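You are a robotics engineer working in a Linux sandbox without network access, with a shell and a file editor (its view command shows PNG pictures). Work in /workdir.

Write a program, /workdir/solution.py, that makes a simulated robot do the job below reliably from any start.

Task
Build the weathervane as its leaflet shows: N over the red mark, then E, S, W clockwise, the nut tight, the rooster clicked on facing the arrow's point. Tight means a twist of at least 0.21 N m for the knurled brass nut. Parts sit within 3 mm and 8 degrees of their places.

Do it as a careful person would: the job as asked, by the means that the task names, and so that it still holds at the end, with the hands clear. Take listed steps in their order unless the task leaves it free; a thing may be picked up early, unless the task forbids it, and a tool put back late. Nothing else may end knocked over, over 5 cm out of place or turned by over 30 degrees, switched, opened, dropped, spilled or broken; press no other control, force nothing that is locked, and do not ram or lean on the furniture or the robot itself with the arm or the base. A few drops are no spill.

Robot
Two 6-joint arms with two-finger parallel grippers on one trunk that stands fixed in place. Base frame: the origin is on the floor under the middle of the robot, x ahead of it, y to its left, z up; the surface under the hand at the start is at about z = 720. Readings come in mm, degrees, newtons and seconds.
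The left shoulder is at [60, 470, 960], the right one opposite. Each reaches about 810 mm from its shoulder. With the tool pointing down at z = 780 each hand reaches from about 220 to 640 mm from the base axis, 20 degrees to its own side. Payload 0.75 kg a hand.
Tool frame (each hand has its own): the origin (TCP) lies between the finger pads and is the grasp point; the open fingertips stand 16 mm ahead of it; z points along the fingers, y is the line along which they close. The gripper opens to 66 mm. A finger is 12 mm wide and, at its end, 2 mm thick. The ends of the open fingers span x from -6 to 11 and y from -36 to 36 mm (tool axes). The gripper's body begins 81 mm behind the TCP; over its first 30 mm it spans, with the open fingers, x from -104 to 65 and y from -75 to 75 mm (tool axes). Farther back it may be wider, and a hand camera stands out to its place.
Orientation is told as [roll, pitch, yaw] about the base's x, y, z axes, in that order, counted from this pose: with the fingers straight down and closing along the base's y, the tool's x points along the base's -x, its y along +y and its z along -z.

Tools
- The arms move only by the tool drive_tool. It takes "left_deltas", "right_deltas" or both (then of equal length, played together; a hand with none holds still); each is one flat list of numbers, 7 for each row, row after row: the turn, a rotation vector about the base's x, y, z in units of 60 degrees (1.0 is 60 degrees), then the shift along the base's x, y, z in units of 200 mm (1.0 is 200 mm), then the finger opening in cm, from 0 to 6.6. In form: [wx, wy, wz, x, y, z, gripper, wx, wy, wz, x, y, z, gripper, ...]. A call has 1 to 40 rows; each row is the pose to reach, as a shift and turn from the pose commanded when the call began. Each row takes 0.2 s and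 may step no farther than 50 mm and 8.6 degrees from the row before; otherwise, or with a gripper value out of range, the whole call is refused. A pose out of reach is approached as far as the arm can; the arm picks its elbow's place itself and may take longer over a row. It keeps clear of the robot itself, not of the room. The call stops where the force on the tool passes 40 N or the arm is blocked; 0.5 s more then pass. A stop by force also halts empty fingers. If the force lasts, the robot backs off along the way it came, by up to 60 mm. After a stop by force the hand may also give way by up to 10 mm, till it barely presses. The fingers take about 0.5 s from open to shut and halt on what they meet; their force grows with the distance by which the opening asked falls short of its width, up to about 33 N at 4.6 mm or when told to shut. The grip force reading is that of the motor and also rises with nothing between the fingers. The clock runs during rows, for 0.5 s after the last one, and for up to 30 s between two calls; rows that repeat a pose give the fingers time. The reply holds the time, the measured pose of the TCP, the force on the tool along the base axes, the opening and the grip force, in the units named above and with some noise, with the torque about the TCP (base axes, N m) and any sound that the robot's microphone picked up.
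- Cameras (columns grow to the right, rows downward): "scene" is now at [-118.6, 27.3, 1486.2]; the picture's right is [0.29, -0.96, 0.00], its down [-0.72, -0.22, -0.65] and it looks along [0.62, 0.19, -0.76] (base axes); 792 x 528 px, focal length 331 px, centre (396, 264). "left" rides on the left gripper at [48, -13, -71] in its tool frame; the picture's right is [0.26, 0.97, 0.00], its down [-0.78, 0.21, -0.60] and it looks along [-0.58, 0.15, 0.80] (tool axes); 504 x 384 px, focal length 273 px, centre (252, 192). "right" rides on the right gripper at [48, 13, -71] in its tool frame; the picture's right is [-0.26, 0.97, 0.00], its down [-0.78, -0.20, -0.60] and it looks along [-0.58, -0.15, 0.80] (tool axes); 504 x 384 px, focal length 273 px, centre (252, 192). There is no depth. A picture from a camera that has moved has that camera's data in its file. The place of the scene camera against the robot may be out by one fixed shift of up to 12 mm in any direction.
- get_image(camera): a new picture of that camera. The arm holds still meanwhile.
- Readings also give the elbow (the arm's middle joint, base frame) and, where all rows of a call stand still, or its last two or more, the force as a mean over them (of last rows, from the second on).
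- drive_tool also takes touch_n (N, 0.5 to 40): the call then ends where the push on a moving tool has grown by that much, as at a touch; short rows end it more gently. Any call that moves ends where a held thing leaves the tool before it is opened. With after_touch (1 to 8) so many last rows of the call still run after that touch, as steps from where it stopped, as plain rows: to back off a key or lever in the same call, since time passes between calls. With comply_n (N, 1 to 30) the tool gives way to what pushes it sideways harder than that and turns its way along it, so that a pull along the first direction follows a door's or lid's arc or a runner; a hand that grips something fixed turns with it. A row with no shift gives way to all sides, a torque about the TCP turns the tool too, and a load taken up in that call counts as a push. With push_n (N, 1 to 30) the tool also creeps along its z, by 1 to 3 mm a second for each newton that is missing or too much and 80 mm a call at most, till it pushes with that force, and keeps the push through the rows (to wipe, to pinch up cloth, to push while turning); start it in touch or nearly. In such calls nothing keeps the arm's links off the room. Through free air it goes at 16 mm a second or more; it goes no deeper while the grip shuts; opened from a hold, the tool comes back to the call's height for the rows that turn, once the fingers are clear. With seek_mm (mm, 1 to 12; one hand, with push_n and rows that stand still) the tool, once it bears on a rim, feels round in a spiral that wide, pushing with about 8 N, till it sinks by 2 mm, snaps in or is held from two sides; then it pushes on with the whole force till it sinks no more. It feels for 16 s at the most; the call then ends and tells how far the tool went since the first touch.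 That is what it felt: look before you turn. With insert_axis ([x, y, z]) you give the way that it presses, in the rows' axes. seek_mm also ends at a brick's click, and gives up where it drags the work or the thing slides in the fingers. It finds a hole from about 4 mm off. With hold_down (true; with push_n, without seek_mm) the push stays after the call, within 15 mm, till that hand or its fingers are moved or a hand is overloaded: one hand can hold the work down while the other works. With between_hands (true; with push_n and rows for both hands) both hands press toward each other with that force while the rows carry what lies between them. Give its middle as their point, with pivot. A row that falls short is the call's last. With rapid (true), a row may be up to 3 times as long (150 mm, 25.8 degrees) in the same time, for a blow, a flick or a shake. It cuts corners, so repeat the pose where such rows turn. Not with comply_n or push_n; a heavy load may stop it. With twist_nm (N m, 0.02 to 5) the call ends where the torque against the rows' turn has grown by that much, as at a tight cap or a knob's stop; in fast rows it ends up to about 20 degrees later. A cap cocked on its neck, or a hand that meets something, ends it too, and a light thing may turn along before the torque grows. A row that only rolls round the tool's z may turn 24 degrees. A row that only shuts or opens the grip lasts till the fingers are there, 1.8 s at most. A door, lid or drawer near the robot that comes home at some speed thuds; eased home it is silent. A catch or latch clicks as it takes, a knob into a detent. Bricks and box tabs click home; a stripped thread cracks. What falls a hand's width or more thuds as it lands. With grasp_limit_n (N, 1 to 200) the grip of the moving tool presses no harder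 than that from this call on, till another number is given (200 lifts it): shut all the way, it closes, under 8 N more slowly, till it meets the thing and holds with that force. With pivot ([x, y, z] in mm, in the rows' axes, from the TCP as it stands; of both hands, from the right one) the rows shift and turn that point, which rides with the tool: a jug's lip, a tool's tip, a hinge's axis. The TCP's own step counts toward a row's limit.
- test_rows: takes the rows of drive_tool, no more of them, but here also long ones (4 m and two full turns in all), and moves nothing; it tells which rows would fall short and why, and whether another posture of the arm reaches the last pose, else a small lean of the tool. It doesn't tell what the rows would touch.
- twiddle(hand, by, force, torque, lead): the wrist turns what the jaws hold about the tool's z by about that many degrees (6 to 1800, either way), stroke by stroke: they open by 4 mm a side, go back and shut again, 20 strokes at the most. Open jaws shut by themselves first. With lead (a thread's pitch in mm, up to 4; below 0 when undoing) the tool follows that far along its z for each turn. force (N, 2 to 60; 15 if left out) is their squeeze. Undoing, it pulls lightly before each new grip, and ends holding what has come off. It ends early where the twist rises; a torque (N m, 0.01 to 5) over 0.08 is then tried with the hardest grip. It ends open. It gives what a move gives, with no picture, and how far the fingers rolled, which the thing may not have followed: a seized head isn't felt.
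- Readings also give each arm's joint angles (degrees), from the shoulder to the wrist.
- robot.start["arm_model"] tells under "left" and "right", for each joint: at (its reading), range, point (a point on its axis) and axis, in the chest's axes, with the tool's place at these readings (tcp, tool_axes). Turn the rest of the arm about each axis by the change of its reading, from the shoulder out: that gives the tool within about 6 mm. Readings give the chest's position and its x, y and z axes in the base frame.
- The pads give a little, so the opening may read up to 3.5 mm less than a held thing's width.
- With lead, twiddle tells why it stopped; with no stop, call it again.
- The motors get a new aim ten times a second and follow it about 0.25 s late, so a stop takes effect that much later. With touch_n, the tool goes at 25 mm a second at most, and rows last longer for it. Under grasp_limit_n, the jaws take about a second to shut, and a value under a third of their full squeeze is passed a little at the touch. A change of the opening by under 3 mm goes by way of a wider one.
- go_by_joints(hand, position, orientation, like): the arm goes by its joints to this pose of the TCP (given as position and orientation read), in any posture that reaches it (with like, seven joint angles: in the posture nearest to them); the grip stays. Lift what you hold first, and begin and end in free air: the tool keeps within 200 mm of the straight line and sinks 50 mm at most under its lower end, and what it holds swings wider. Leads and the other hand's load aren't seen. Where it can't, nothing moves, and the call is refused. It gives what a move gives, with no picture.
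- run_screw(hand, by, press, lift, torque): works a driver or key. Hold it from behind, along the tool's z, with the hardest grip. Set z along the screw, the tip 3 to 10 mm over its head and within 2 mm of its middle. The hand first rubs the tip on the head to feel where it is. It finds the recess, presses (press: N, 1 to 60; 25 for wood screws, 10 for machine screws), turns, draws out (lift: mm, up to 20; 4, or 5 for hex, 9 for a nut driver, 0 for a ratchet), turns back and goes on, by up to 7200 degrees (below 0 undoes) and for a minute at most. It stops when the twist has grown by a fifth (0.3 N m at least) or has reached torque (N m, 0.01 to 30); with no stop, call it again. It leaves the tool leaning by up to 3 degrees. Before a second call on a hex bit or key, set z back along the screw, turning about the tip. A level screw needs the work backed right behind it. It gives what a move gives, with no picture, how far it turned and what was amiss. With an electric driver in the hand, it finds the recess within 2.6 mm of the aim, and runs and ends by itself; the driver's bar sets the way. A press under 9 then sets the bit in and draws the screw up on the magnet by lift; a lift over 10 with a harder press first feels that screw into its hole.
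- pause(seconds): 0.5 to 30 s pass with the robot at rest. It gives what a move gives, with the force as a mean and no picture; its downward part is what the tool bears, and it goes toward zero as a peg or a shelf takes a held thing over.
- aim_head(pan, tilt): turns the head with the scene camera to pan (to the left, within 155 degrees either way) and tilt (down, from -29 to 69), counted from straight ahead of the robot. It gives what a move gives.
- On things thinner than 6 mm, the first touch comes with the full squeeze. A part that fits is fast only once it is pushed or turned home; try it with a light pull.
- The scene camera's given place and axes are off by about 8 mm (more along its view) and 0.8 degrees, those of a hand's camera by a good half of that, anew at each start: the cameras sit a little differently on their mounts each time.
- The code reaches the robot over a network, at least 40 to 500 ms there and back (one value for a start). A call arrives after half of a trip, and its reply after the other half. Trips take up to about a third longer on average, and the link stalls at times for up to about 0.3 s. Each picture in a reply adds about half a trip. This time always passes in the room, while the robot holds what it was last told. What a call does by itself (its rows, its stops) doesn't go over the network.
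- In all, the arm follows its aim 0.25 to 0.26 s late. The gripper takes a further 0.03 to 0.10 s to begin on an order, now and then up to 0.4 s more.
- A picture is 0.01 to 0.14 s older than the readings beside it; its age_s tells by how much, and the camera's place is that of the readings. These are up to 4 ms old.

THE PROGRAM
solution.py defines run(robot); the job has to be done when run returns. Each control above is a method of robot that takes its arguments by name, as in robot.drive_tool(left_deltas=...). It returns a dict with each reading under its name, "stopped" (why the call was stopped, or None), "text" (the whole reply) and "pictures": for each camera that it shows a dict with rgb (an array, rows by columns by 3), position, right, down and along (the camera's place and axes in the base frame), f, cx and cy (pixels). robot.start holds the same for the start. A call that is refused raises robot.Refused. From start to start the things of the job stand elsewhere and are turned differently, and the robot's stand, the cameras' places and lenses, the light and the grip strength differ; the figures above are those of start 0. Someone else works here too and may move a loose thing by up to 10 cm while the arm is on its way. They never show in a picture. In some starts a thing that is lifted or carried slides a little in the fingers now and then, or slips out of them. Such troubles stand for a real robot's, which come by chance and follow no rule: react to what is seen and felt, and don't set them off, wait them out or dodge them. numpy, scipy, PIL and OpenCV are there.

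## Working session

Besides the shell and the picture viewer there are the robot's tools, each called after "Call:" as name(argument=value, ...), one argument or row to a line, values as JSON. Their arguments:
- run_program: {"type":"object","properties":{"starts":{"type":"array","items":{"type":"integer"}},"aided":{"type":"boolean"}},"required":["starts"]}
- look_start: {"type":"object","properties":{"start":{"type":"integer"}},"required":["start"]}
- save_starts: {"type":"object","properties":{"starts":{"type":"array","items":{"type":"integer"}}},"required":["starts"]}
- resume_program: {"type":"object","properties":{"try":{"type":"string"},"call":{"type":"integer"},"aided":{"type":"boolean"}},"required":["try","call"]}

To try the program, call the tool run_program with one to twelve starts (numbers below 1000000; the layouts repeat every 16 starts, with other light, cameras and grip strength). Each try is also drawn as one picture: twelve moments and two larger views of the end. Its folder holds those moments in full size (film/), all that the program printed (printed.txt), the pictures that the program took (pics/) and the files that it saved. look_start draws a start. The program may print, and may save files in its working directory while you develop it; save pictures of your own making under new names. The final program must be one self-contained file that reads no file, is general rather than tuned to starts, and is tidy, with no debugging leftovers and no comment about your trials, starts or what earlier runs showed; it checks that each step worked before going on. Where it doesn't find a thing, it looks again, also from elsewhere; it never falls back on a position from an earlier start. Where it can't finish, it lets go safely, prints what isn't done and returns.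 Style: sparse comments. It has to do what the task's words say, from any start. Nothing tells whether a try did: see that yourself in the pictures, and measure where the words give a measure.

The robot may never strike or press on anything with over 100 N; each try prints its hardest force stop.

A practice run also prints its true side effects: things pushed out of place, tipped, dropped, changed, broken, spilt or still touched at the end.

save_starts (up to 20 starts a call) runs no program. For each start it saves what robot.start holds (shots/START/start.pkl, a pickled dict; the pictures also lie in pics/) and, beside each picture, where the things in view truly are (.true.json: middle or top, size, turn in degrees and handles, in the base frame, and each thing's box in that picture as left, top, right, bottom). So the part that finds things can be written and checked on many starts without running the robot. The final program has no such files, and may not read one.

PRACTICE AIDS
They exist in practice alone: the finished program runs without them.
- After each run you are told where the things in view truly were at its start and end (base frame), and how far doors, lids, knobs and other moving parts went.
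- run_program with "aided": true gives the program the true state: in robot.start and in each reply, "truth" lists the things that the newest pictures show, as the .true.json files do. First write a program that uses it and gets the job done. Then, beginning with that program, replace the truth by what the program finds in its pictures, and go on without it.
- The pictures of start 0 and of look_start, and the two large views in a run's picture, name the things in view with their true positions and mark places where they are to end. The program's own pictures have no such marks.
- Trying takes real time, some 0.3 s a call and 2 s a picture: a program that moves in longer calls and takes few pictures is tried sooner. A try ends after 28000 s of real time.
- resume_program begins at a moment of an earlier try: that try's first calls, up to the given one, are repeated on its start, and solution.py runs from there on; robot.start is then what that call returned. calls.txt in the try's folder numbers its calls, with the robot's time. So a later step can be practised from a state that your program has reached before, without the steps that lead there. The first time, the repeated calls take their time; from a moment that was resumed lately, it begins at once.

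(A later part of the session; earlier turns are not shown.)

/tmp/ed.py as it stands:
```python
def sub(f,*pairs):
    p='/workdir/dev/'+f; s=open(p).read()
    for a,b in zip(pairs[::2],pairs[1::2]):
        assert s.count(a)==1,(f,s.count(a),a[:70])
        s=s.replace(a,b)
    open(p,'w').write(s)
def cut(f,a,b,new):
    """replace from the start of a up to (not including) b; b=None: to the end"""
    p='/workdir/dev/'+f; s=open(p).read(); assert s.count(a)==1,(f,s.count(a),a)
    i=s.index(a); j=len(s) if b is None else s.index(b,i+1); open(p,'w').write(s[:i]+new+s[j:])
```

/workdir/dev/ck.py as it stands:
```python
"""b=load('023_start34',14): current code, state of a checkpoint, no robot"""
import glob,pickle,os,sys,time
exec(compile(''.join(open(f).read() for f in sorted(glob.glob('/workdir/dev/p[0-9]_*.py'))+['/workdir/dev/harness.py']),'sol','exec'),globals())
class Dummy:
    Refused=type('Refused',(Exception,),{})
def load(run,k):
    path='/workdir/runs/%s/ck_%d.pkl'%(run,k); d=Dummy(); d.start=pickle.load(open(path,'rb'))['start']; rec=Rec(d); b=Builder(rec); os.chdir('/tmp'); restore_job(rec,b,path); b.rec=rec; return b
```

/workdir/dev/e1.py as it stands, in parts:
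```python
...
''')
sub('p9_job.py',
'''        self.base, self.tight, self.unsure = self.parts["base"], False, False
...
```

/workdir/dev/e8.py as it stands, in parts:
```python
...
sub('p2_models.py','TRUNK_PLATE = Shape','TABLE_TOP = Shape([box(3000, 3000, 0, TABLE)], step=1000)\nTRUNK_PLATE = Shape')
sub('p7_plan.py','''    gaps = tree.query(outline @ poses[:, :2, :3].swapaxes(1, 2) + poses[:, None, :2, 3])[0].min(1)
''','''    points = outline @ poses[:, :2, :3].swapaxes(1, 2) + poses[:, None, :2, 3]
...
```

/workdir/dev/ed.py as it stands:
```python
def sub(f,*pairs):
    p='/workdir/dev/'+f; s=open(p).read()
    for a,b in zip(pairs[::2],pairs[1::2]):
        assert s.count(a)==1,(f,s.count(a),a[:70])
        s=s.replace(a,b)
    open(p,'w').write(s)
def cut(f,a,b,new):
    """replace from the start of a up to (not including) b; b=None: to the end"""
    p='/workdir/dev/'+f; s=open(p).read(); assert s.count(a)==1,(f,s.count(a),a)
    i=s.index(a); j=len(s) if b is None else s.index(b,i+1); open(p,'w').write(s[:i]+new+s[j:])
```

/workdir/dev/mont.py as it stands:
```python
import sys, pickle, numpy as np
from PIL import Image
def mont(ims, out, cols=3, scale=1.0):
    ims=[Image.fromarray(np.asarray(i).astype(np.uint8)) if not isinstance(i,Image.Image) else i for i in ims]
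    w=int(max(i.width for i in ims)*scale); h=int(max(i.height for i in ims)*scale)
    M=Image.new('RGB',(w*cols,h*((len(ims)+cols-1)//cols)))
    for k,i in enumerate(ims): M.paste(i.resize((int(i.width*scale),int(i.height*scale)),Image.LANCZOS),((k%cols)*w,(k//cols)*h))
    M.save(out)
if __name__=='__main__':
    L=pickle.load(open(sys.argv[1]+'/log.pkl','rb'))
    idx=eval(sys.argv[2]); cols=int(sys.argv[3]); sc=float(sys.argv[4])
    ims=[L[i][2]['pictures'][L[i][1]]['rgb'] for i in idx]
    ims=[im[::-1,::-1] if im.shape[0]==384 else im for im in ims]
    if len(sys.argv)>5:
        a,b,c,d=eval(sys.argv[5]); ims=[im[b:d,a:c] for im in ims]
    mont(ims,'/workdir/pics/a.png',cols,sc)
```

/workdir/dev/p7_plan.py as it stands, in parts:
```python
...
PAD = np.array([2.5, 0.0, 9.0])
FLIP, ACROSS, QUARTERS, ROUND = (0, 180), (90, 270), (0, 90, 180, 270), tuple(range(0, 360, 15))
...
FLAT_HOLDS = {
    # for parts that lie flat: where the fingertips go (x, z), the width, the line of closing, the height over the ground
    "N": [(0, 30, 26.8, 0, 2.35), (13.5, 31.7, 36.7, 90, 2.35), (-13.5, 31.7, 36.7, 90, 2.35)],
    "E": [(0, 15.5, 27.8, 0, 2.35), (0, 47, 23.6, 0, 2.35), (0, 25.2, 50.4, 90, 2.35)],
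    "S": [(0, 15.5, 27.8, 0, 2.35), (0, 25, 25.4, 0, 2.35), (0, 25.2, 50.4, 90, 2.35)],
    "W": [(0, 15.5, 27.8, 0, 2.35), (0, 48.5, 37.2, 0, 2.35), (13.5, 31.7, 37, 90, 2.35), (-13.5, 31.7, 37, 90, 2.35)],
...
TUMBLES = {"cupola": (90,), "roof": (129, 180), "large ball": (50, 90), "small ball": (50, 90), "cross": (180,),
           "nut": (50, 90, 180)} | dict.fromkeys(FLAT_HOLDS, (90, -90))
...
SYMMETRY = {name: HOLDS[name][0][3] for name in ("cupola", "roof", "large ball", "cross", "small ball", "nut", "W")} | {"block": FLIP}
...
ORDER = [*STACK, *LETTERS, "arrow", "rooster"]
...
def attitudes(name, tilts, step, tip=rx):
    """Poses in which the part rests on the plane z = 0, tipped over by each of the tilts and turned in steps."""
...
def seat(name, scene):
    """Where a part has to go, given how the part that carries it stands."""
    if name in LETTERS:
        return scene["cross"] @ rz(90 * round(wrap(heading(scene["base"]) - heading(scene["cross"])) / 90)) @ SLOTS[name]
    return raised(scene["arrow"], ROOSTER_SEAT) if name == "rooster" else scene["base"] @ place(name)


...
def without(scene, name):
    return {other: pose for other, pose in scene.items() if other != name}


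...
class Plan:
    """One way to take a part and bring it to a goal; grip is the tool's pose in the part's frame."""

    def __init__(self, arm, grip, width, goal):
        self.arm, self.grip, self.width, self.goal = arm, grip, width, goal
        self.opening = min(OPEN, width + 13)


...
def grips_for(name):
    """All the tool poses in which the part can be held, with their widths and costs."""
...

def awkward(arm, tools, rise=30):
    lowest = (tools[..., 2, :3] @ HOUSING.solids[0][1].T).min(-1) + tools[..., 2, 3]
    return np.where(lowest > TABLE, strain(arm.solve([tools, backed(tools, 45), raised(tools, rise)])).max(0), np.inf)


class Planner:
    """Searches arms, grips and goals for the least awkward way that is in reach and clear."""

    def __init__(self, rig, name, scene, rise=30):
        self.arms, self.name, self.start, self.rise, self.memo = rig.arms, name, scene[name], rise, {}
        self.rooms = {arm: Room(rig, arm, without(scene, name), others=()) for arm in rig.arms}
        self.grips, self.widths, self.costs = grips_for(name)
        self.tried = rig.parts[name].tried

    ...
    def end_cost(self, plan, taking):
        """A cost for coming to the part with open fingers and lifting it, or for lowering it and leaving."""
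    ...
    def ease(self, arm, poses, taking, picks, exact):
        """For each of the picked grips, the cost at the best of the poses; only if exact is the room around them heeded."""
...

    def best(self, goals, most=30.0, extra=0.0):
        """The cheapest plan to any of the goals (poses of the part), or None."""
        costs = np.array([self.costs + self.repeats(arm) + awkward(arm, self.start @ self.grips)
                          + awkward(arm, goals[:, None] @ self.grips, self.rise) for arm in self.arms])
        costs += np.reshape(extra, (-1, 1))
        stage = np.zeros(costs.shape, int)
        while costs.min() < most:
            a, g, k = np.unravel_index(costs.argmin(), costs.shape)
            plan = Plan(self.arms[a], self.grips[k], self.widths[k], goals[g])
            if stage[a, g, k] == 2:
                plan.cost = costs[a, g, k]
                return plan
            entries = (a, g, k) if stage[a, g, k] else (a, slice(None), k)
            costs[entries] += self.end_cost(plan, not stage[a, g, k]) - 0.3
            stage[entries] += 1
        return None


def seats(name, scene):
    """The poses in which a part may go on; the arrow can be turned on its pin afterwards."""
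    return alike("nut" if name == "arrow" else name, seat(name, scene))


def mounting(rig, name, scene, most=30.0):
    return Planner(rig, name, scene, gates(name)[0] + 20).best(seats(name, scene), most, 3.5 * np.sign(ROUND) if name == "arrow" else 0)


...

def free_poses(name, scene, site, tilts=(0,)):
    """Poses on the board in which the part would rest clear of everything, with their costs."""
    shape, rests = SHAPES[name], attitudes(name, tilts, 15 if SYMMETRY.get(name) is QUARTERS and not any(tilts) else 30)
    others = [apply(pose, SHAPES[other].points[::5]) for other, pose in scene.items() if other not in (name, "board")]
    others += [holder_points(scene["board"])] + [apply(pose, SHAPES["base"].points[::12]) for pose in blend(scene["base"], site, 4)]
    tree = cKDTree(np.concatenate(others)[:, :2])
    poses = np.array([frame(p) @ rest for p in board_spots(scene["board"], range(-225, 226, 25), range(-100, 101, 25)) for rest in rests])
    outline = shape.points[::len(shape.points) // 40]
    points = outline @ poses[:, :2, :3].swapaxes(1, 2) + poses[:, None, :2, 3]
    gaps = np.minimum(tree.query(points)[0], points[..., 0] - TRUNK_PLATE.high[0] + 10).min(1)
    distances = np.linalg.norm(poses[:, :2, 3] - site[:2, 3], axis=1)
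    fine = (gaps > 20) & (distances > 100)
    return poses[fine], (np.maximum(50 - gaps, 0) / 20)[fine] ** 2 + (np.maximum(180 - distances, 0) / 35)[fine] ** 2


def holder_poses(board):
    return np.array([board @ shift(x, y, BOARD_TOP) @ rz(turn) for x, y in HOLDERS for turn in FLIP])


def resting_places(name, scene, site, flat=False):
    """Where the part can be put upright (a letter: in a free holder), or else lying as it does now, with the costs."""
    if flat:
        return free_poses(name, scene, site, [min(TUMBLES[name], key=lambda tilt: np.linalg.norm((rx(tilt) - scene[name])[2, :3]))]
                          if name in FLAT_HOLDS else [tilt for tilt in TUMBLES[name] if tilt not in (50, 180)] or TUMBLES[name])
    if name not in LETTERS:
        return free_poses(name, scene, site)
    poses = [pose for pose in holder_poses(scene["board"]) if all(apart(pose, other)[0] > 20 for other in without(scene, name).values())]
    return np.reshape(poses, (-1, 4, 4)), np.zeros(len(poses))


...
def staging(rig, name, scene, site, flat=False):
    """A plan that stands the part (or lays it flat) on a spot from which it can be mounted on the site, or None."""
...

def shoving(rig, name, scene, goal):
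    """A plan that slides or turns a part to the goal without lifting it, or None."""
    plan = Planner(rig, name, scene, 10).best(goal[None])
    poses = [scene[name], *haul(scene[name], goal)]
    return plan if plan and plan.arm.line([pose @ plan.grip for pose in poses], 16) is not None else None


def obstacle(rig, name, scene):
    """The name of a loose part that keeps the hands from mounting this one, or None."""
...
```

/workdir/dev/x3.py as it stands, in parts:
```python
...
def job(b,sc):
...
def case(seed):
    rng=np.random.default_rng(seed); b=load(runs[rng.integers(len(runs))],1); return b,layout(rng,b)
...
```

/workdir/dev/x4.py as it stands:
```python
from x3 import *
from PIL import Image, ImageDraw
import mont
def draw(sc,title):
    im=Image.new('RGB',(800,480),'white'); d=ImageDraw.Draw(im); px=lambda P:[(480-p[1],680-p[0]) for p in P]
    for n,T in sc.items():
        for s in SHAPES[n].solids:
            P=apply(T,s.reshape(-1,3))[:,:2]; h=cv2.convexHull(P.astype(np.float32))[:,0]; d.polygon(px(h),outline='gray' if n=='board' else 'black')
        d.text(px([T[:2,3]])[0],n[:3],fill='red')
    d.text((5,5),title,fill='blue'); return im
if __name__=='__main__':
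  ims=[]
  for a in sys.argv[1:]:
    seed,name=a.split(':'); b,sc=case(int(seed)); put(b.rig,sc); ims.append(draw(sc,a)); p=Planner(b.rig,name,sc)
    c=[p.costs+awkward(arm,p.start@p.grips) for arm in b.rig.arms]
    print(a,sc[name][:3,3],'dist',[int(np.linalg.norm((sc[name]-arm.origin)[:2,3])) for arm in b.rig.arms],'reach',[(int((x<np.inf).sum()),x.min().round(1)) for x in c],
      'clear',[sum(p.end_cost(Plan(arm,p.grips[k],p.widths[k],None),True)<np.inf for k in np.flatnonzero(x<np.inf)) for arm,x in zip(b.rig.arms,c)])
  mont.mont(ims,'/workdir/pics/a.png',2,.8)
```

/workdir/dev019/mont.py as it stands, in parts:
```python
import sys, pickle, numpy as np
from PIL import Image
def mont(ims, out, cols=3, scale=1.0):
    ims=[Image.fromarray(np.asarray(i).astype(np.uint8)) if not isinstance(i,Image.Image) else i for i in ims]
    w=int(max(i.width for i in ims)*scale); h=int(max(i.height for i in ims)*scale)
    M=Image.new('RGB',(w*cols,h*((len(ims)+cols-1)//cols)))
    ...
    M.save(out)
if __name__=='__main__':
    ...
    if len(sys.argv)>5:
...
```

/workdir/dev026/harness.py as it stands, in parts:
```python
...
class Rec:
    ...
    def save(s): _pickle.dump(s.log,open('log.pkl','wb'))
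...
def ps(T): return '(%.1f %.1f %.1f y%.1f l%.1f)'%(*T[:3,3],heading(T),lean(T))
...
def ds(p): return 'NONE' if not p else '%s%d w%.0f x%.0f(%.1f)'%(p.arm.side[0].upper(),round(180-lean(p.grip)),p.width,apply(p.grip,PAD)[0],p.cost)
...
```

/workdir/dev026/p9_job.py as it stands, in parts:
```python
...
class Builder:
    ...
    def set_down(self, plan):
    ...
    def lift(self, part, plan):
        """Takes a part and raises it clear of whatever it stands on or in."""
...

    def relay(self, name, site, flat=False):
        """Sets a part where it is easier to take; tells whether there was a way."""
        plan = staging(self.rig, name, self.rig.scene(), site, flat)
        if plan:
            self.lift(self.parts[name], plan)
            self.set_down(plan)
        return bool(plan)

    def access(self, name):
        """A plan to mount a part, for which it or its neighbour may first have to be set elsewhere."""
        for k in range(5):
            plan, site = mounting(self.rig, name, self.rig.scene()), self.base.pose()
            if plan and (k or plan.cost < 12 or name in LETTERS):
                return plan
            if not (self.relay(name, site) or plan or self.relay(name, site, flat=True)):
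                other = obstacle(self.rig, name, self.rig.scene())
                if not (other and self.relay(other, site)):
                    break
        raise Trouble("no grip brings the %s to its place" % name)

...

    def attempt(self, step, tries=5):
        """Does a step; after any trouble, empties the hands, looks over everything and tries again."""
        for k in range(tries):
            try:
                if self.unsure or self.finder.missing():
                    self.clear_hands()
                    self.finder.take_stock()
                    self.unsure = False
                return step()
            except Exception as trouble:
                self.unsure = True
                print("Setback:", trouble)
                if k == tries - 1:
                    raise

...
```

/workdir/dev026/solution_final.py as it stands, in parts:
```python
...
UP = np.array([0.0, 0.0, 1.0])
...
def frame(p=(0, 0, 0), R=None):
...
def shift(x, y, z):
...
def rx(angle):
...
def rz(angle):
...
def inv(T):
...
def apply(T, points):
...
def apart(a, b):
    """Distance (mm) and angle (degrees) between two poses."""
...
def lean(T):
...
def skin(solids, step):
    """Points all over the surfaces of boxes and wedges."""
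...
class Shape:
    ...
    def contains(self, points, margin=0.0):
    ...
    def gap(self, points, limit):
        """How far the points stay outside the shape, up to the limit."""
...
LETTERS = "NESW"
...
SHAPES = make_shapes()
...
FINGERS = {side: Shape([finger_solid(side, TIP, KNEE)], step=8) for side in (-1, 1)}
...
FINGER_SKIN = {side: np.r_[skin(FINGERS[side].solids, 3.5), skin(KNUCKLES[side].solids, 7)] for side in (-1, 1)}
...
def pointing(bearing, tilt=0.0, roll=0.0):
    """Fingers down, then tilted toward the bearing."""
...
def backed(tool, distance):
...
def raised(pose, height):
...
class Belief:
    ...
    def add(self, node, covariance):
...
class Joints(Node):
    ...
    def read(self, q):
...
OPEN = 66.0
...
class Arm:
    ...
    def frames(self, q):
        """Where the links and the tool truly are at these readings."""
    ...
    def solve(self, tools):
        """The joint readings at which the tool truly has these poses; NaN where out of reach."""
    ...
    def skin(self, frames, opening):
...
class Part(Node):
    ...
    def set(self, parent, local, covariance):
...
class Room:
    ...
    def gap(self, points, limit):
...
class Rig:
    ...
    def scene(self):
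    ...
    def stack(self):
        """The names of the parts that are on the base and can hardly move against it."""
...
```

View /workdir/pics/a.png

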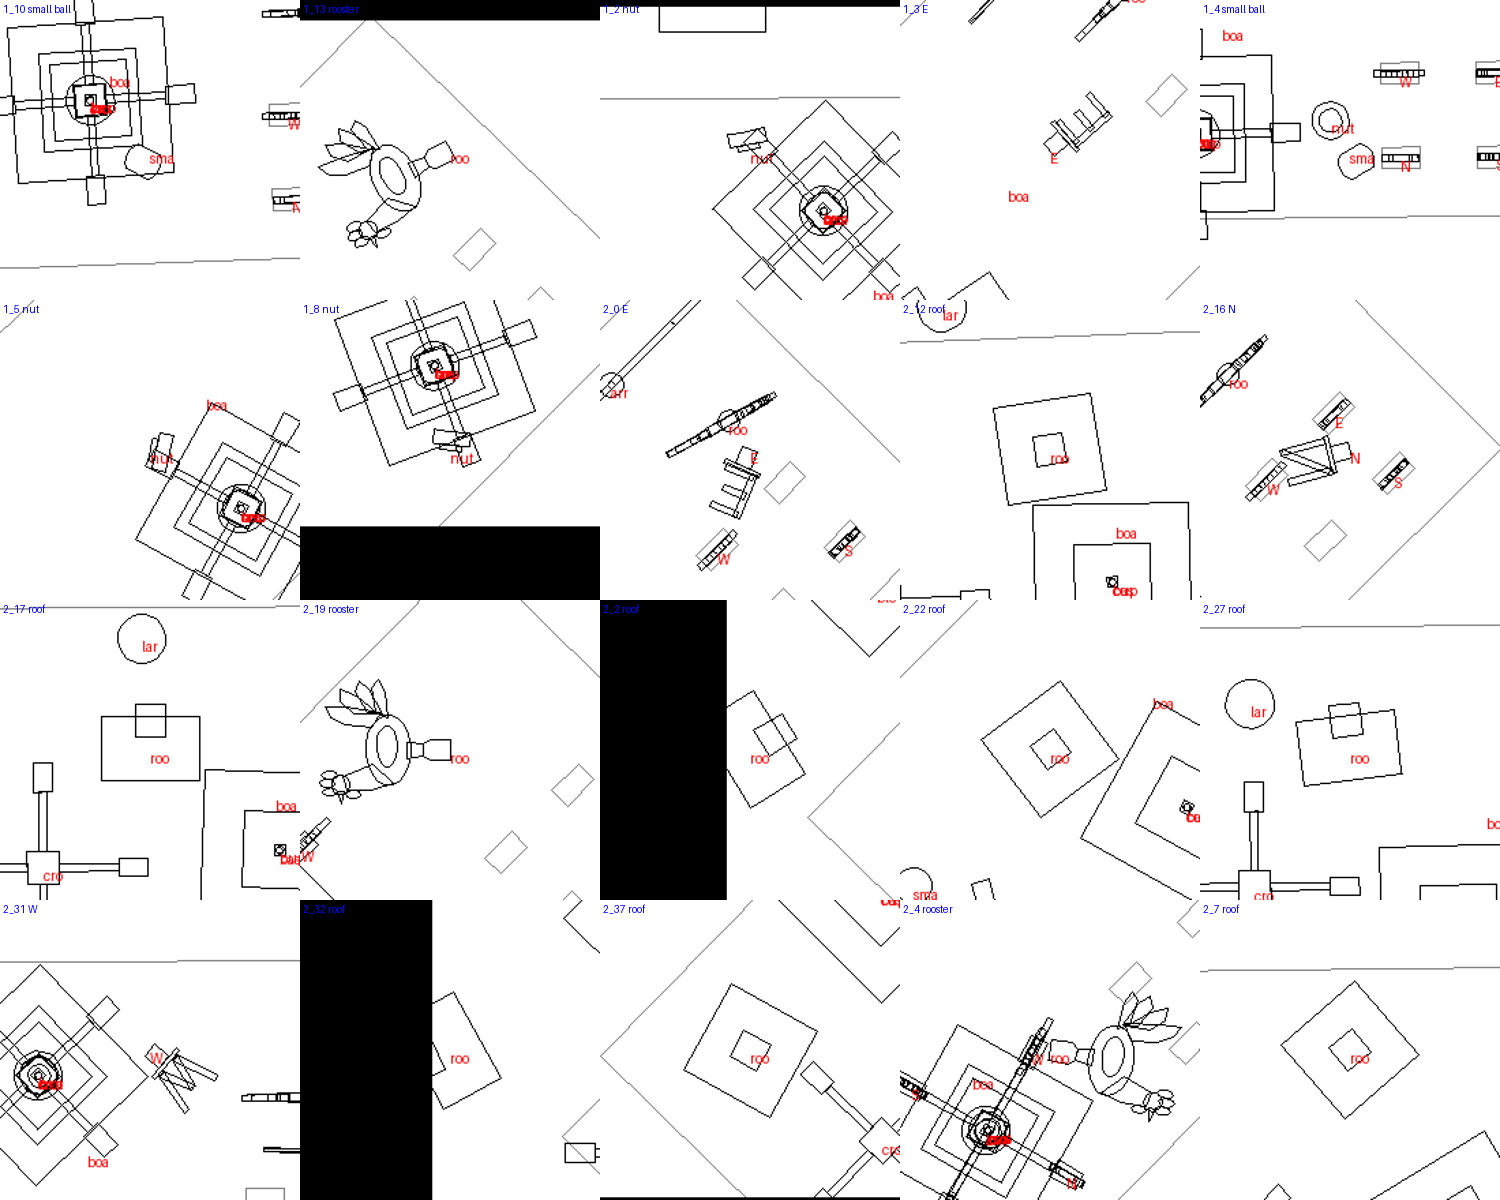

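```bash
cd /workdir/dev; cat > x6.py <<'E'
from ck import *
@cache
def flesh(name):
    """Points that fill the part."""
    shape = SHAPES[name]
    points = np.stack(np.meshgrid(*map(np.arange, shape.low + 0.5, shape.high, (2, 2, 2))), -1).reshape(-1, 3)
    return points[shape.contains(points)]

def pinches(name, pose):
    """Grips for a part that lies anyhow: the fingers close level about its middle or about one of its pieces."""
    shape, rows = SHAPES[name], []
    points = apply(pose, shape.points)
    centre = apply(pose, shape.middles.mean(0))
    spots = [centre, *apply(pose, shape.middles[:4])]
    for spot, bearing, tilt in product(spots, ROUND, range(-30, 76, 15)):
        tool = frame(spot) @ pointing(bearing, tilt) @ shift(*-PAD)
        tool = raised(tool, max(0, points[:, 2].min() + 1.3 - apply(tool, FINGERS[1].corners)[:, 2].min()))
        x, y, z = apply(inv(tool), points).T
        between = y[(z < 16) & (np.abs(x - 2.5) < 5 + 0.28 * (16 - z))]
        if len(between) > 5 and np.ptp(between) < OPEN - 7:
            rows.append((inv(pose) @ tool @ shift(0, (between.min() + between.max()) / 2, 0), np.ptp(between), np.linalg.norm(spot - centre) / 10 + np.ptp(between) / 15))
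    return [np.array(column) for column in zip(*rows)]
for f in sorted(glob.glob('/tmp/case_*.pkl')):
    run,k,name,T=pickle.load(open(f,'rb')); b=load(run,k); sc={**b.rig.scene(),name:T}; p=Planner(b.rig,name,sc); t=time.time()
    if name=='roof': continue
    p.grips,p.widths,p.costs=pinches(name,T)
    c=[p.costs+awkward(arm,p.start@p.grips) for arm in b.rig.arms]
    def ok(arm,k):
        pl=Plan(arm,p.grips[k],p.widths[k],None); pl.opening=pl.width+8; return p.end_cost(pl,True)<np.inf
    n=[[k for k in np.flatnonzero(x<np.inf) if ok(arm,k)] for arm,x in zip(b.rig.arms,c)]
    print(f[10:-4],name,'l%.0f'%lean(T),T[:3,3].round(),len(p.grips),'reach',[int((x<np.inf).sum()) for x in c],'clear',list(map(len,n)),[(round(180-lean(T@p.grips[k])),round(p.widths[k])) for ks in n for k in ks][:5],'%.0fs'%(time.time()-t),flush=True)
E
OMP_NUM_THREADS=1 python3 x6.py; cut -c1-150 /tmp/x3a.txt | grep -c ok; grep FAIL /tmp/x3a.txt
```

```text
1_10 small ball l90 [312.  33. 761.] 384 reach [274, 210] clear [2, 4] [(30, 24), (30, 24), (30, 24), (30, 21), (30, 24)] 0s
1_13 rooster l90 [585. -16. 736.] 145 reach [8, 0] clear [0, 0] [] 0s
1_2 nut l90 [575. 251. 742.] 576 reach [306, 0] clear [9, 0] [(45, 18), (45, 16), (45, 16), (45, 22), (45, 16)] 0s
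1_3 E l90 [462.  65. 732.] 960 reach [366, 124] clear [178, 63] [(15, 42), (15, 53), (15, 53), (0, 51), (30, 45)] 3s
1_4 small ball l90 [331. -80. 742.] 384 reach [108, 294] clear [0, 12] [(30, 26), (45, 26), (15, 20), (30, 26), (30, 26)] 0s
1_5 nut l90 [396. 131. 743.] 576 reach [419, 41] clear [11, 0] [(45, 28), (45, 29), (45, 27), (45, 25), (45, 26)] 1s
1_8 nut l90 [256. 115. 763.] 576 reach [453, 163] clear [0, 0] [] 1s
2_0 E l90 [542. -22. 732.] 960 reach [110, 154] clear [0, 0] [] 0s
2_16 N l90 [524. -89. 732.] 960 reach [33, 273] clear [0, 9] [(15, 49), (15, 47), (15, 35), (30, 26), (45, 26)] 1s
2_19 rooster l90 [542.  52. 737.] 170 reach [39, 2] clear [0, 0] [] 0s
2_31 W l90 [549. 115. 731.] 960 reach [303, 0] clear [0, 0] [] 0s
2_4 rooster l90 [420.  61. 737.] 132 reach [79, 45] clear [0, 1] [(45, 16)] 0s
0
```

```bash
cd /workdir/dev; cat /tmp/x3a.txt | tail -5 | cut -c1-200; pgrep -f x3.py; cat > x7.py <<'E'
exec(open('x6.py').read().split('for f in sorted')[0])
from collections import Counter
for c in sys.argv[1:]:
    run,k,name,T=pickle.load(open('/tmp/case_%s.pkl'%c,'rb')); b=load(run,k); sc={**b.rig.scene(),name:T}; p=Planner(b.rig,name,sc)
    p.grips,p.widths,p.costs=pinches(name,T); names=list(without(sc,name))+['table','trunk','clutter']
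    print(c,name,'base',ps(sc['base']),'low over board',apply(T,SHAPES[name].corners)[:,2].min()-sc['board'][2,3])
    for arm in b.rig.arms:
        why=Counter()
        for k in np.flatnonzero(awkward(arm,T@p.grips)<np.inf):
            tool=T@p.grips[k]; w=set(); n=2*len(FINGER_SKIN[1])
            for t in (tool,backed(tool,45),raised(tool,30)):
                P=arm.skin(arm.frames(arm.solve(t)),p.widths[k]+8)
                for nm,(s,bk,e) in zip(names,p.rooms[arm].things):
                    if s.gap(apply(bk,P[:n]),4)-e<.75: w.add('f:'+nm)
                    if s.gap(apply(bk,P[n:]),14)-e<5: w.add('h:'+nm)
            if SHAPES[name].gap(apply(inv(T),arm.skin(arm.frames(arm.solve(tool)),p.widths[k]+8)[:n]),2)<.38: w.add('self')
            why[tuple(sorted(w))]+=1
        print(' ',arm.side,why.most_common(5))
E
OMP_NUM_THREADS=1 python3 x7.py 1_13 2_19 2_31 2_0 2_4 1_8
```

```text
3679
3681
1_13 rooster base (432.2 197.7 729.0 y-45.1 l0.1) low over board 9.0
  left [(('f:trunk', 'h:board'), 1), (('f:trunk', 'h:board', 'h:table'), 1), (('f:trunk', 'h:N', 'h:W', 'h:arrow', 'h:base', 'h:cross', 'h:nut'), 1), (('f:trunk', 'h:E', 'h:S', 'h:W', 'h:arrow', 'h:base', 'h:board', 'h:cross', 'h:large ball', 'h:nut', 'h:roof', 'h:small ball', 'h:table'), 1), (('f:trunk', 'h:N', 'h:W', 'h:arrow', 'h:cross', 'h:nut'), 1)]
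  right []
2_19 rooster base (423.8 209.3 729.8 y-45.4 l0.3) low over board 9.0
  left [(('f:trunk', 'h:W', 'h:arrow', 'h:cross'), 17), (('f:trunk', 'h:arrow'), 4), (('f:trunk', 'h:W', 'h:arrow'), 3), (('f:trunk', 'h:S', 'h:W', 'h:cross'), 2), (('f:cross', 'f:trunk', 'h:W', 'h:arrow', 'h:cross'), 2)]
  right [(('f:trunk', 'h:board'), 1), (('f:trunk', 'h:board', 'h:table'), 1)]
2_31 W base (530.5 197.2 728.7 y-45.9 l0.2) low over board 9.0
  left [(('f:base', 'f:cross', 'f:cupola', 'f:large ball', 'f:roof', 'f:trunk', 'h:base', 'h:cross', 'h:cupola', 'h:large ball', 'h:nut', 'h:roof', 'h:small ball'), 22), (('f:base', 'f:cross', 'f:roof', 'f:rooster', 'f:trunk', 'h:cross', 'h:rooster'), 16), (('f:cross', 'f:trunk', 'h:base', 'h:cross', 'h:large ball', 'h:nut', 'h:roof', 'h:small ball'), 12), (('f:cross', 'f:trunk', 'h:base', 'h:cross', 'h:cupola', 'h:large ball', 'h:nut', 'h:roof', 'h:small ball'), 12), (('f:base', 'f:rooster', 'f:trunk', 'h:cross', 'h:rooster'), 11)]
  right []
2_0 E base (360.5 107.6 729.3 y-29.4 l0.1) low over board 9.0
  left [(('f:W', 'f:rooster', 'f:trunk', 'h:cross'), 10), (('f:W', 'f:board', 'f:rooster', 'f:trunk', 'h:cross'), 7), (('f:W', 'f:board', 'f:rooster', 'f:trunk', 'h:board', 'h:cross', 'h:cupola', 'h:roof', 'h:table'), 4), (('f:W', 'f:base', 'f:board', 'f:rooster', 'f:trunk', 'h:base', 'h:board', 'h:cross', 'h:cupola', 'h:roof', 'h:table'), 4), (('f:W', 'f:rooster', 'f:trunk', 'h:cross', 'h:rooster'), 3)]
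  right [(('f:W', 'f:board', 'f:trunk'), 20), (('f:W', 'f:trunk'), 14), (('f:S', 'f:W', 'f:board', 'f:trunk', 'h:S', 'h:board', 'h:table'), 12), (('f:W', 'f:board', 'f:trunk', 'h:S', 'h:board', 'h:table'), 10), (('f:W', 'f:trunk', 'h:S', 'h:board'), 7)]
2_4 rooster base (360.5 107.0 729.4 y-29.4 l0.1) low over board 8.999999999999886
  left [(('f:base', 'f:cross', 'f:cupola', 'f:roof', 'f:trunk', 'h:W', 'h:arrow', 'h:base', 'h:cross', 'h:large ball', 'h:nut', 'h:roof', 'h:small ball'), 4), (('f:base', 'f:cross', 'f:cupola', 'f:large ball', 'f:roof', 'f:trunk', 'h:E', 'h:N', 'h:S', 'h:W', 'h:arrow', 'h:base', 'h:cross', 'h:cupola', 'h:large ball', 'h:nut', 'h:roof', 'h:small ball'), 4), (('f:base', 'f:cross', 'f:roof', 'f:trunk', 'h:N', 'h:cross'), 3), (('f:base', 'f:cross', 'f:roof', 'f:trunk', 'h:S', 'h:W', 'h:arrow', 'h:base', 'h:cross', 'h:large ball', 'h:nut', 'h:roof', 'h:small ball'), 3), (('f:base', 'f:cross', 'f:cupola', 'f:large ball', 'f:roof', 'f:trunk', 'h:S', 'h:W', 'h:arrow', 'h:base', 'h:cross', 'h:cupola', 'h:large ball', 'h:nut', 'h:roof', 'h:small ball'), 3)]
  right [(('f:base', 'f:trunk', 'h:W', 'h:arrow', 'h:cross'), 4), (('f:base', 'f:trunk'), 4), (('f:base', 'f:cross', 'f:roof', 'f:trunk', 'h:N', 'h:cross'), 3), (('f:trunk', 'h:W', 'h:arrow', 'h:cross'), 3), (('f:trunk', 'h:board'), 3)]
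1_8 nut base (317.7 125.8 729.6 y-159.4 l0.2) low over board 29.0
  left [(('f:base', 'f:cross', 'f:cupola', 'f:large ball', 'f:roof', 'f:small ball', 'f:trunk', 'h:base', 'h:cross', 'h:large ball', 'h:small ball'), 60), (('f:base', 'f:cross', 'f:cupola', 'f:large ball', 'f:roof', 'f:small ball', 'f:trunk', 'h:base', 'h:cross', 'h:large ball', 'h:roof', 'h:small ball'), 44), (('f:trunk', 'h:trunk'), 36), (('f:trunk', 'h:cross', 'h:trunk'), 29), (('f:cross', 'f:cupola', 'f:large ball', 'f:roof', 'f:small ball', 'f:trunk', 'h:base', 'h:cross', 'h:large ball', 'h:small ball'), 26)]
  right [(('f:trunk', 'h:trunk'), 24), (('f:trunk', 'h:cross', 'h:trunk'), 22), (('f:base', 'f:cross', 'f:cupola', 'f:large ball', 'f:roof', 'f:small ball', 'f:trunk', 'h:base', 'h:cross', 'h:large ball', 'h:small ball'), 21), (('f:cross', 'f:cupola', 'f:roof', 'f:trunk', 'h:cross'), 7), (('f:trunk', 'h:base', 'h:cross', 'h:small ball', 'h:trunk'), 6)]
```

```bash
cd /workdir/dev; ps -o pid,etime,time,rss,cmd -p 3681; cat /tmp/x3a.txt | cut -c1-160; OMP_NUM_THREADS=1 timeout 100 python3 - <<'E'
import faulthandler; faulthandler.dump_traceback_later(60,exit=True)
from x3 import *
b,sc=case(100); print({k:ps(inv(sc['board'])@T) for k,T in sc.items() if k not in LETTERS},ps(sc['board']),flush=True)
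print(job(b,sc))
E
```

```text
  PID     ELAPSED     TIME   RSS CMD
{'board': '(0.0 0.0 0.0 y0.0 l0.0)', 'cross': '(-170.0 -50.0 9.0 y0.0 l0.0)', 'rooster': '(165.5 40.0 9.0 y0.0 l0.0)', 'base': '(2.9 53.2 9.0 y87.2 l0.0)', 'arrow': '(135.2 -166.1 9.0 y11.9 l0.0)', 'roof': '(-228.4 140.6 9.0 y-5.7 l0.0)', 'cupola': '(-120.0 90.0 9.0 y0.0 l0.0)', 'large ball': '(-57.9 -153.3 9.0 y-119.3 l0.0)', 'small ball': '(91.3 108.7 9.0 y113.0 l0.0)', 'nut': '(241.1 1.5 9.0 y-26.1 l0.0)'} (433.3 107.6 720.2 y-43.9 l0.0)Timeout (0:01:00)!
Thread 0x00007fe4ef143780 (most recent call first):
  File "sol", line 27 in rot
  File "sol", line 84 in blend
  File "sol", line 785 in line
  File "sol", line 1303 in tight
  File "sol", line 1325 in end_cost
  File "sol", line 1350 in best
  File "sol", line 1361 in mounting
  File "sol", line 1543 in staging
  File "sol", line 1585 in rehearse
  File "sol", line 1606 in choose_site
  File "/workdir/dev/x3.py", line 53 in job
  File "<stdin>", line 4 in <module>
```

```bash
cd /workdir/dev; python3 - <<'E'
from ed import *
sub('p7_plan.py','''def awkward(arm, tools, rise=30):''','''def pinches(name, pose):
    """Grips for a part that lies anyhow: the fingers close level, about its middle or about one of its pieces."""
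    shape, rows = SHAPES[name], []
    points, centre = apply(pose, shape.points), apply(pose, shape.middles.mean(0))
    spots = np.unique([centre, *apply(pose, shape.middles[:4])], axis=0)
    for spot, bearing, tilt in product(spots, ROUND, range(-30, 71, 10)):
        tool = frame(spot) @ pointing(bearing, tilt) @ shift(*-PAD)
        tool = raised(tool, max(0, points[:, 2].min() + 1.3 - apply(tool, FINGERS[1].corners)[:, 2].min()))
        x, y, z = apply(inv(tool), points).T
        between = y[(z < 16) & (np.abs(x - PAD[0]) < 5 + 0.28 * (16 - z))]
        if len(between) > 5 and np.ptp(between) < OPEN - 7:
            width = np.ptp(between)
            rows.append((inv(pose) @ tool @ shift(0, between.min() + width / 2, 0), width, np.linalg.norm(spot - centre) / 10 + width / 15))
    return [np.array(column) for column in zip(*rows)]


def awkward(arm, tools, rise=30):''',
'''    def __init__(self, rig, name, scene, rise=30):''','''    def __init__(self, rig, name, scene, rise=30, grips=None):''',
'''self.costs = grips_for(name)
''','''self.costs = grips or grips_for(name)
''',
'''def free_poses(name, scene, site, tilts=(0,)):
    """Poses on the board in which the part would rest clear of everything, with their costs."""
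    shape, rests = SHAPES[name], attitudes(name, tilts, 15 if SYMMETRY.get(name) is QUARTERS and not any(tilts) else 30)
''','''def free_poses(name, scene, site, rests=None):
    """Poses on the board in which the part would rest clear of everything (upright, or in these attitudes), with their costs."""
    shape, rests = SHAPES[name], rests or attitudes(name, (0,), 15 if SYMMETRY.get(name) is QUARTERS else 30)
''',
'''        return free_poses(name, scene, site, [min(TUMBLES[name], key=lambda tilt: np.linalg.norm((rx(tilt) - scene[name])[2, :3]))]
                          if name in FLAT_HOLDS else [tilt for tilt in TUMBLES[name] if tilt not in (50, 180)] or TUMBLES[name])
''','''        tilts = ([min(TUMBLES[name], key=lambda tilt: np.linalg.norm((rx(tilt) - scene[name])[2, :3]))] if name in FLAT_HOLDS
                 else [tilt for tilt in TUMBLES[name] if tilt not in (50, 180)] or TUMBLES[name])
        return free_poses(name, scene, site, attitudes(name, tilts, 30))
''',
'''def shoving(rig, name, scene, goal):''','''def freeing(rig, name, scene):
    """A plan that takes a part out of a corner by any grip and puts it, the same way up, where a hand has room; or None."""
    start, shape = scene[name], SHAPES[name]
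    rest = shift(*-apply(start, shape.middle)[:2], -apply(start, shape.corners)[:, 2].min()) @ start
    poses, costs = free_poses(name, scene, scene["base"], [rz(yaw) @ rest for yaw in range(0, 360, 45)])
    above = np.array([frame(apply(pose, shape.middle) + 20 * UP) for pose in poses]).reshape(-1, 4, 4)
    costs += 3 * np.min([awkward(arm, above @ pointing(90 * arm.sign)) for arm in rig.arms], 0)
    picks = np.argsort(costs + 9 * (np.linalg.norm((poses - start)[:, :2, 3], axis=1) < 50))[:120]
    grips = pinches(name, start)
    return Planner(rig, name, scene, grips=grips).best(poses[picks], 40, costs[picks]) if grips and len(picks) else None


def shoving(rig, name, scene, goal):''')
E
cat > x8.py <<'E'
from ck import *
def chain(rig,name,sc):
    out=[]; freed=False
    for k in range(6):
        t=time.time(); plan,site=mounting(rig,name,sc),sc['base']
        if plan and (k or plan.cost<12 or name in LETTERS): return out+['mount '+ds(plan)],True
        s=staging(rig,name,sc,site); who=name; how='s'
        if not s and plan: continue
        if not s: s=staging(rig,name,sc,site,True); how='f'
        if not s and not freed: s=freeing(rig,name,sc); how='FREE'; freed=bool(s)
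        if not s:
            who=obstacle(rig,name,sc); s=who and staging(rig,who,sc,site); how='o'
        if not s: return out,False
        out.append('%s:%s->l%.0f %s %.0fs'%(how,who[:5],lean(s.goal),ds(s),time.time()-t)); sc={**sc,who:s.goal}
    return out,False
if __name__=='__main__':
  for f in sorted(glob.glob('/tmp/case_*.pkl')):
    run,k,name,T=pickle.load(open(f,'rb'))
    if name=='roof': continue
    b=load(run,k); sc={**b.rig.scene(),name:T}; t=time.time(); s=freeing(b.rig,name,sc)
    print(f[10:-4],name,ds(s),s and ps(s.goal),'%.0fs'%(time.time()-t),s and chain(b.rig,name,{**sc,name:s.goal}),flush=True)
E
OMP_NUM_THREADS=1 timeout 550 python3 x8.py; cut -c1-170 /tmp/x3a.txt
```

```text
1_10 small ball L81 w24 x0(3.7) (443.6 285.7 741.7 y-117.1 l90.0) 0s (['mount L80 w27 x0(4.5)'], True)
1_13 rooster L73 w35 x10(14.2) (403.1 39.0 736.2 y-107.7 l90.0) 0s (['s:roost->l0 L42 w16 x0(20.6) 1s', 'mount L0 w6 x0(-0.5)'], True)
1_2 nut L70 w17 x-0(3.9) (567.9 381.0 742.9 y145.9 l90.0) 1s (['mount L60 w28 x0(1.8)'], True)
1_3 E L100 w22 x-2(9.4) (470.0 236.4 731.9 y-48.3 l90.0) 125s (['FREE:E->l90 L120 w5 x-10(8.9) 224s'], False)
1_4 small ball NONE None 0s None
1_5 nut L131 w26 x4(5.8) (432.0 236.9 743.6 y31.9 l90.0) 2s (['mount L55 w28 x0(3.8)'], True)
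1_8 nut NONE None 1s None
2_0 E NONE None 1s None
2_16 N NONE None 1s None
2_19 rooster NONE None 0s None
2_31 W NONE None 1s None
2_4 rooster NONE None 0s None
ok   100 B(433 108 -44) site 153/60 177s >cro >cup cup2 roo1 lar0 cro-0 sma-0 nut10 t0.0 N-0 W-0 E3 >S S-0 arr2 roo0 185s
ok   101 B(380 139 -44) site 73/0 9s cup4 roo3 lar1 cro1 sma-1 nut-1 t0.0 N-1 W-1 E-0 S-0 arr4 roo0 10s
ok   102 B(418 135 -47) site 22/0 28s >arr >roo cup2 roo1 lar-0 cro-0 sma-1 nut-1 t0.0 W-0 N-0 E1 S1 arr-1 roo5 34s
ok   103 B(406 29 -91) site 88/60 7s >cro cup1 roo0 lar0 cro-1 sma-0 nut-0 t0.0 N-0 W0 S1 E4 arr3 roo1 11s
ok   104 B(435 80 -45) site 151/15 64s cup3 roo1 lar0 cro-1 sma-0 nut1 t0.0 N0 S2 E3 W7 arr-0 roo0 67s
ok   105 B(441 132 -45) site 61/0 22s >cup cup3 roo2 lar0 cro-1 sma-0 nut-1 t0.0 W-0 N-0 S4 E10 arr7 roo4 25s
ok   106 B(399 137 -45) site 61/15 17s >nut cup6 roo3 lar0 cro0 sma-0 nut-1 t0.0 N-1 W-1 S1 E1 arr-0 roo-0 24s
ok   107 B(416 91 -41) site 180/0 16s >cro >lar cup2 roo3 lar0 cro-0 sma-1 nut1 t0.0 N-1 W-0 E3 S3 arr3 roo0 24s
ok   108 B(431 132 -47) site 0/0 70s >arr >roo cup2 roo2 lar0 cro-1 sma-0 nut-0 t0.0 W-0 N-0 E3 S4 arr-1 roo0 81s
ok   109 B(420 10 -92) site 110/0 9s >nut cup1 roo0 lar0 cro-0 sma-0 nut-1 t0.5 N-0 E0 W0 S3 arr-0 roo-0 12s
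ok   110 B(432 117 -45) site 155/15 42s >cro cup6 roo2 lar0 cro-0 sma0 nut-1 t0.0 N-1 E3 W3 S10 arr3 roo-0 50s
ok   111 B(394 119 -46) site 73/15 28s >cup >sma cup4 roo2 lar0 cro0 sma-1 nut-0 t0.0 W-1 N-0 S2 >E E-1 arr2 roo-0 33s
ok   112 B(426 -1 -90) site 112/0 8s cup1 roo0 lar1 cro-1 sma-0 nut-0 t0.2 W-0 N-0 S1 E1 arr0 roo-0 9s
ok   113 B(422 10 -94) site 130/15 9s cup1 roo0 lar0 cro-1 sma-0 nut-0 t0.0 N-0 W-0 E1 S3 arr-1 roo-0 12s
```

```bash
cd /workdir/dev; cat > x9.py <<'E'
exec(open('x8.py').read().split("if __name__")[0])
run,k,name,T=pickle.load(open('/tmp/case_1_3.pkl','rb')); b=load(run,k); rig=b.rig; sc={**rig.scene(),name:T}
print(run,k,[n for n in ORDER if rig.parts[n].built],'base',ps(sc['base']),'board',ps(sc['board']),'seat',ps(seat('E',sc)))
for h in holder_poses(sc['board']):
    if all(apart(h,o)[0]>20 for o in without(sc,name).values()):
        m=mounting(rig,name,{**sc,name:h}); p=Planner(rig,name,sc); fl=np.flatnonzero(p.costs>=9)
        print('holder',ps(h),ds(m),'flat grips into it',[(int((awkward(a,h@p.grips[fl])<np.inf).sum()),int((p.ease(a,h[None],False,fl,True)<np.inf).sum())) for a in rig.arms])
p=Planner(rig,name,sc,32); fl=np.flatnonzero(p.costs>=9); print('flat to seat',[int((p.ease(a,seats(name,sc),False,fl,True)<np.inf).sum()) for a in rig.arms], 'any',[int((p.ease(a,seats(name,sc),False,np.arange(len(p.costs)),True)<np.inf).sum()) for a in rig.arms])
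from x4 import draw
draw(sc,'').save('/workdir/pics/a.png')
E
OMP_NUM_THREADS=1 timeout 550 python3 x9.py
```

```text
023_start30 12 ['cupola', 'roof', 'large ball', 'cross', 'small ball', 'nut', 'N', 'S', 'W'] base (293.4 125.2 730.1 y-145.9 l0.3) board (434.2 95.8 720.8 y-44.7 l0.2) seat (348.4 162.4 868.9 y-145.7 l0.4)
holder (458.5 -64.6 729.9 y-44.7 l0.2) L25 w5 x0(-0.2) flat grips into it [(0, 0), (1, 0)]
holder (458.5 -64.6 729.9 y135.3 l0.2) L25 w5 x0(-0.2) flat grips into it [(0, 0), (1, 0)]
holder (508.3 -113.8 729.8 y-44.7 l0.2) NONE flat grips into it [(0, 0), (20, 6)]
holder (508.3 -113.8 729.8 y135.3 l0.2) R40 w5 x0(6.8) flat grips into it [(0, 0), (20, 6)]
holder (502.1 -20.5 729.7 y-44.7 l0.2) L25 w5 x0(-0.2) flat grips into it [(0, 0), (2, 1)]
holder (502.1 -20.5 729.7 y135.3 l0.2) L25 w5 x0(-0.2) flat grips into it [(0, 0), (2, 1)]
holder (551.9 -69.7 729.6 y-44.7 l0.2) NONE flat grips into it [(0, 0), (20, 6)]
holder (551.9 -69.7 729.6 y135.3 l0.2) NONE flat grips into it [(0, 0), (20, 6)]
flat to seat [2, 0] any [75, 1]
```

```bash
cd /workdir/dev; python3 - <<'E'
from ed import *
sub('p7_plan.py','''    def __init__(self, arm, grip, width, goal):
        self.arm, self.grip, self.width, self.goal = arm, grip, width, goal
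        self.opening = min(OPEN, width + 13)''','''    def __init__(self, arm, grip, width, goal, spare=13):
        self.arm, self.grip, self.width, self.goal = arm, grip, width, goal
        self.opening = min(OPEN, width + spare)''',
'''    def best(self, goals, most=30.0, extra=0.0):''','''    def best(self, goals, most=30.0, extra=0.0, spare=13):''',
'''self.widths[k], goals[g])
''','''self.widths[k], goals[g], spare)
''',
'''[:120]
    grips = pinches(name, start)
    return Planner(rig, name, scene, grips=grips).best(poses[picks], 40, costs[picks]) if grips and len(picks) else None''',
'''[:80]
    grips = pinches(name, start)
    return Planner(rig, name, scene, grips=grips).best(poses[picks], 40, costs[picks], 8) if grips and len(picks) else None''')
sub('p9_job.py','''    def relay(self, name, site, flat=False):
        """Sets a part where it is easier to take; tells whether there was a way."""
        plan = staging(self.rig, name, self.rig.scene(), site, flat)
        if plan:
            self.lift(self.parts[name], plan)
            self.set_down(plan)
        return bool(plan)
''','''    def carry(self, name, plan):
        """Sets a part elsewhere, if there is a plan; tells whether there was."""
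        if plan:
            self.lift(self.parts[name], plan)
            self.set_down(plan)
        return bool(plan)

    def relay(self, name, site, flat=False):
        return self.carry(name, staging(self.rig, name, self.rig.scene(), site, flat))
''',
'''                if not (other and self.relay(other, site)):
''','''                if not (other and self.relay(other, site) or k < 2 and self.carry(name, freeing(self.rig, name, self.rig.scene()))):
''',"def attempt(self, step, tries=5)","def attempt(self, step, tries=6)")
E
sed -i "s/    if name=='roof': continue/    if name=='roof' or '1_3.' in f: continue/" x8.py
OMP_NUM_THREADS=1 timeout 550 python3 x8.py; tail -n +15 /tmp/x3a.txt | cut -c1-170
```

```text
1_10 small ball L81 w24 x0(3.7) (443.6 285.7 741.7 y-117.1 l90.0) 0s (['mount L80 w27 x0(4.5)'], True)
1_13 rooster L73 w35 x10(14.2) (403.1 39.0 736.2 y-107.7 l90.0) 0s (['s:roost->l0 L42 w16 x0(20.6) 1s', 'mount L0 w6 x0(-0.5)'], True)
1_2 nut L93 w16 x0(3.5) (564.9 385.5 742.9 y100.9 l90.0) 1s (['mount L75 w28 x0(3.1)'], True)
1_4 small ball NONE None 0s None
1_5 nut L131 w26 x4(5.8) (432.0 236.9 743.6 y31.9 l90.0) 1s (['mount L55 w28 x0(3.8)'], True)
1_8 nut NONE None 1s None
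2_0 E NONE None 1s None
2_16 N NONE None 1s None
2_19 rooster NONE None 0s None
2_31 W NONE None 1s None
2_4 rooster NONE None 0s None
ok   114 B(414 -23 -88) site 151/15 17s >lar >nut cup1 roo0 lar0 cro-1 sma-1 nut-1 t0.0 W-1 E-0 N-0 S0 arr-0 roo-1 25s
ok   115 B(396 -20 -88) site 64/0 14s >arr cup1 roo0 lar0 cro0 sma0 nut-0 t0.0 E-0 N-0 W1 S1 arr-1 roo0 20s
ok   116 B(401 135 -48) site 151/0 11s cup3 roo1 lar0 cro-0 sma-0 nut-0 t0.0 W1 S1 E1 N3 arr2 roo-0 14s
```

```bash
cd /workdir/dev; python3 - <<'E'
from ed import *
cut('p7_plan.py','''    above = np.array([frame(apply(pose''','''def shoving(''','''    grips, middles = pinches(name, start), apply(poses, shape.middle)
    if not grips or not len(poses):
        return None
    costs += 9 * (np.linalg.norm(middles - apply(start, shape.middle), axis=1) < 50)
    planner = Planner(rig, name, scene, grips=grips)
    for arm in sorted(rig.arms, key=lambda arm: apart(arm.origin, start)[0]):
        prices = costs + 3 * awkward(arm, np.array([frame(middle + 20 * UP) @ pointing(90 * -arm.sign) for middle in middles]))
        picks = np.argsort(prices)[:80]
        plan = planner.best(poses[picks], 40, prices[picks], 8)
        if plan:
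            return plan
    return None


''')
E
grep -n -A3 "^def apply\|^def frame\|^def apart" p0_head.py; sed -n '/^def freeing/,/^def shoving/p' p7_plan.py; cat ed.py
```

```text
34:def frame(p=(0, 0, 0), R=None):
35-    T = np.eye(4)
36-    T[:3, 3] = p
37-    if R is not None:
--
65:def apply(T, points):
66-    return np.asarray(points, float) @ T[:3, :3].T + T[:3, 3]
67-
68-
--
77:def apart(a, b):
78-    """Distance (mm) and angle (degrees) between two poses."""
79-    cosine = ((a[:3, :3] * b[:3, :3]).sum() - 1) / 2
80-    return np.linalg.norm(a[:3, 3] - b[:3, 3]), math.degrees(math.acos(min(1, max(-1, cosine))))
def freeing(rig, name, scene):
    """A plan that takes a part out of a corner by any grip and puts it, the same way up, where a hand has room; or None."""
    start, shape = scene[name], SHAPES[name]
    rest = shift(*-apply(start, shape.middle)[:2], -apply(start, shape.corners)[:, 2].min()) @ start
    poses, costs = free_poses(name, scene, scene["base"], [rz(yaw) @ rest for yaw in range(0, 360, 45)])
    grips, middles = pinches(name, start), apply(poses, shape.middle)
    if not grips or not len(poses):
        return None
    costs += 9 * (np.linalg.norm(middles - apply(start, shape.middle), axis=1) < 50)
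    planner = Planner(rig, name, scene, grips=grips)
    for arm in sorted(rig.arms, key=lambda arm: apart(arm.origin, start)[0]):
        prices = costs + 3 * awkward(arm, np.array([frame(middle + 20 * UP) @ pointing(90 * -arm.sign) for middle in middles]))
        picks = np.argsort(prices)[:80]
        plan = planner.best(poses[picks], 40, prices[picks], 8)
        if plan:
            return plan
    return None


def shoving(rig, name, scene, goal):
def sub(f,*pairs):
    p='/workdir/dev/'+f; s=open(p).read()
    for a,b in zip(pairs[::2],pairs[1::2]):
        assert s.count(a)==1,(f,s.count(a),a[:70])
        s=s.replace(a,b)
    open(p,'w').write(s)
def cut(f,a,b,new):
    """replace from the start of a up to (not including) b; b=None: to the end"""
    p='/workdir/dev/'+f; s=open(p).read(); assert s.count(a)==1,(f,s.count(a),a)
    i=s.index(a); j=len(s) if b is None else s.index(b,i+1); open(p,'w').write(s[:i]+new+s[j:])
```

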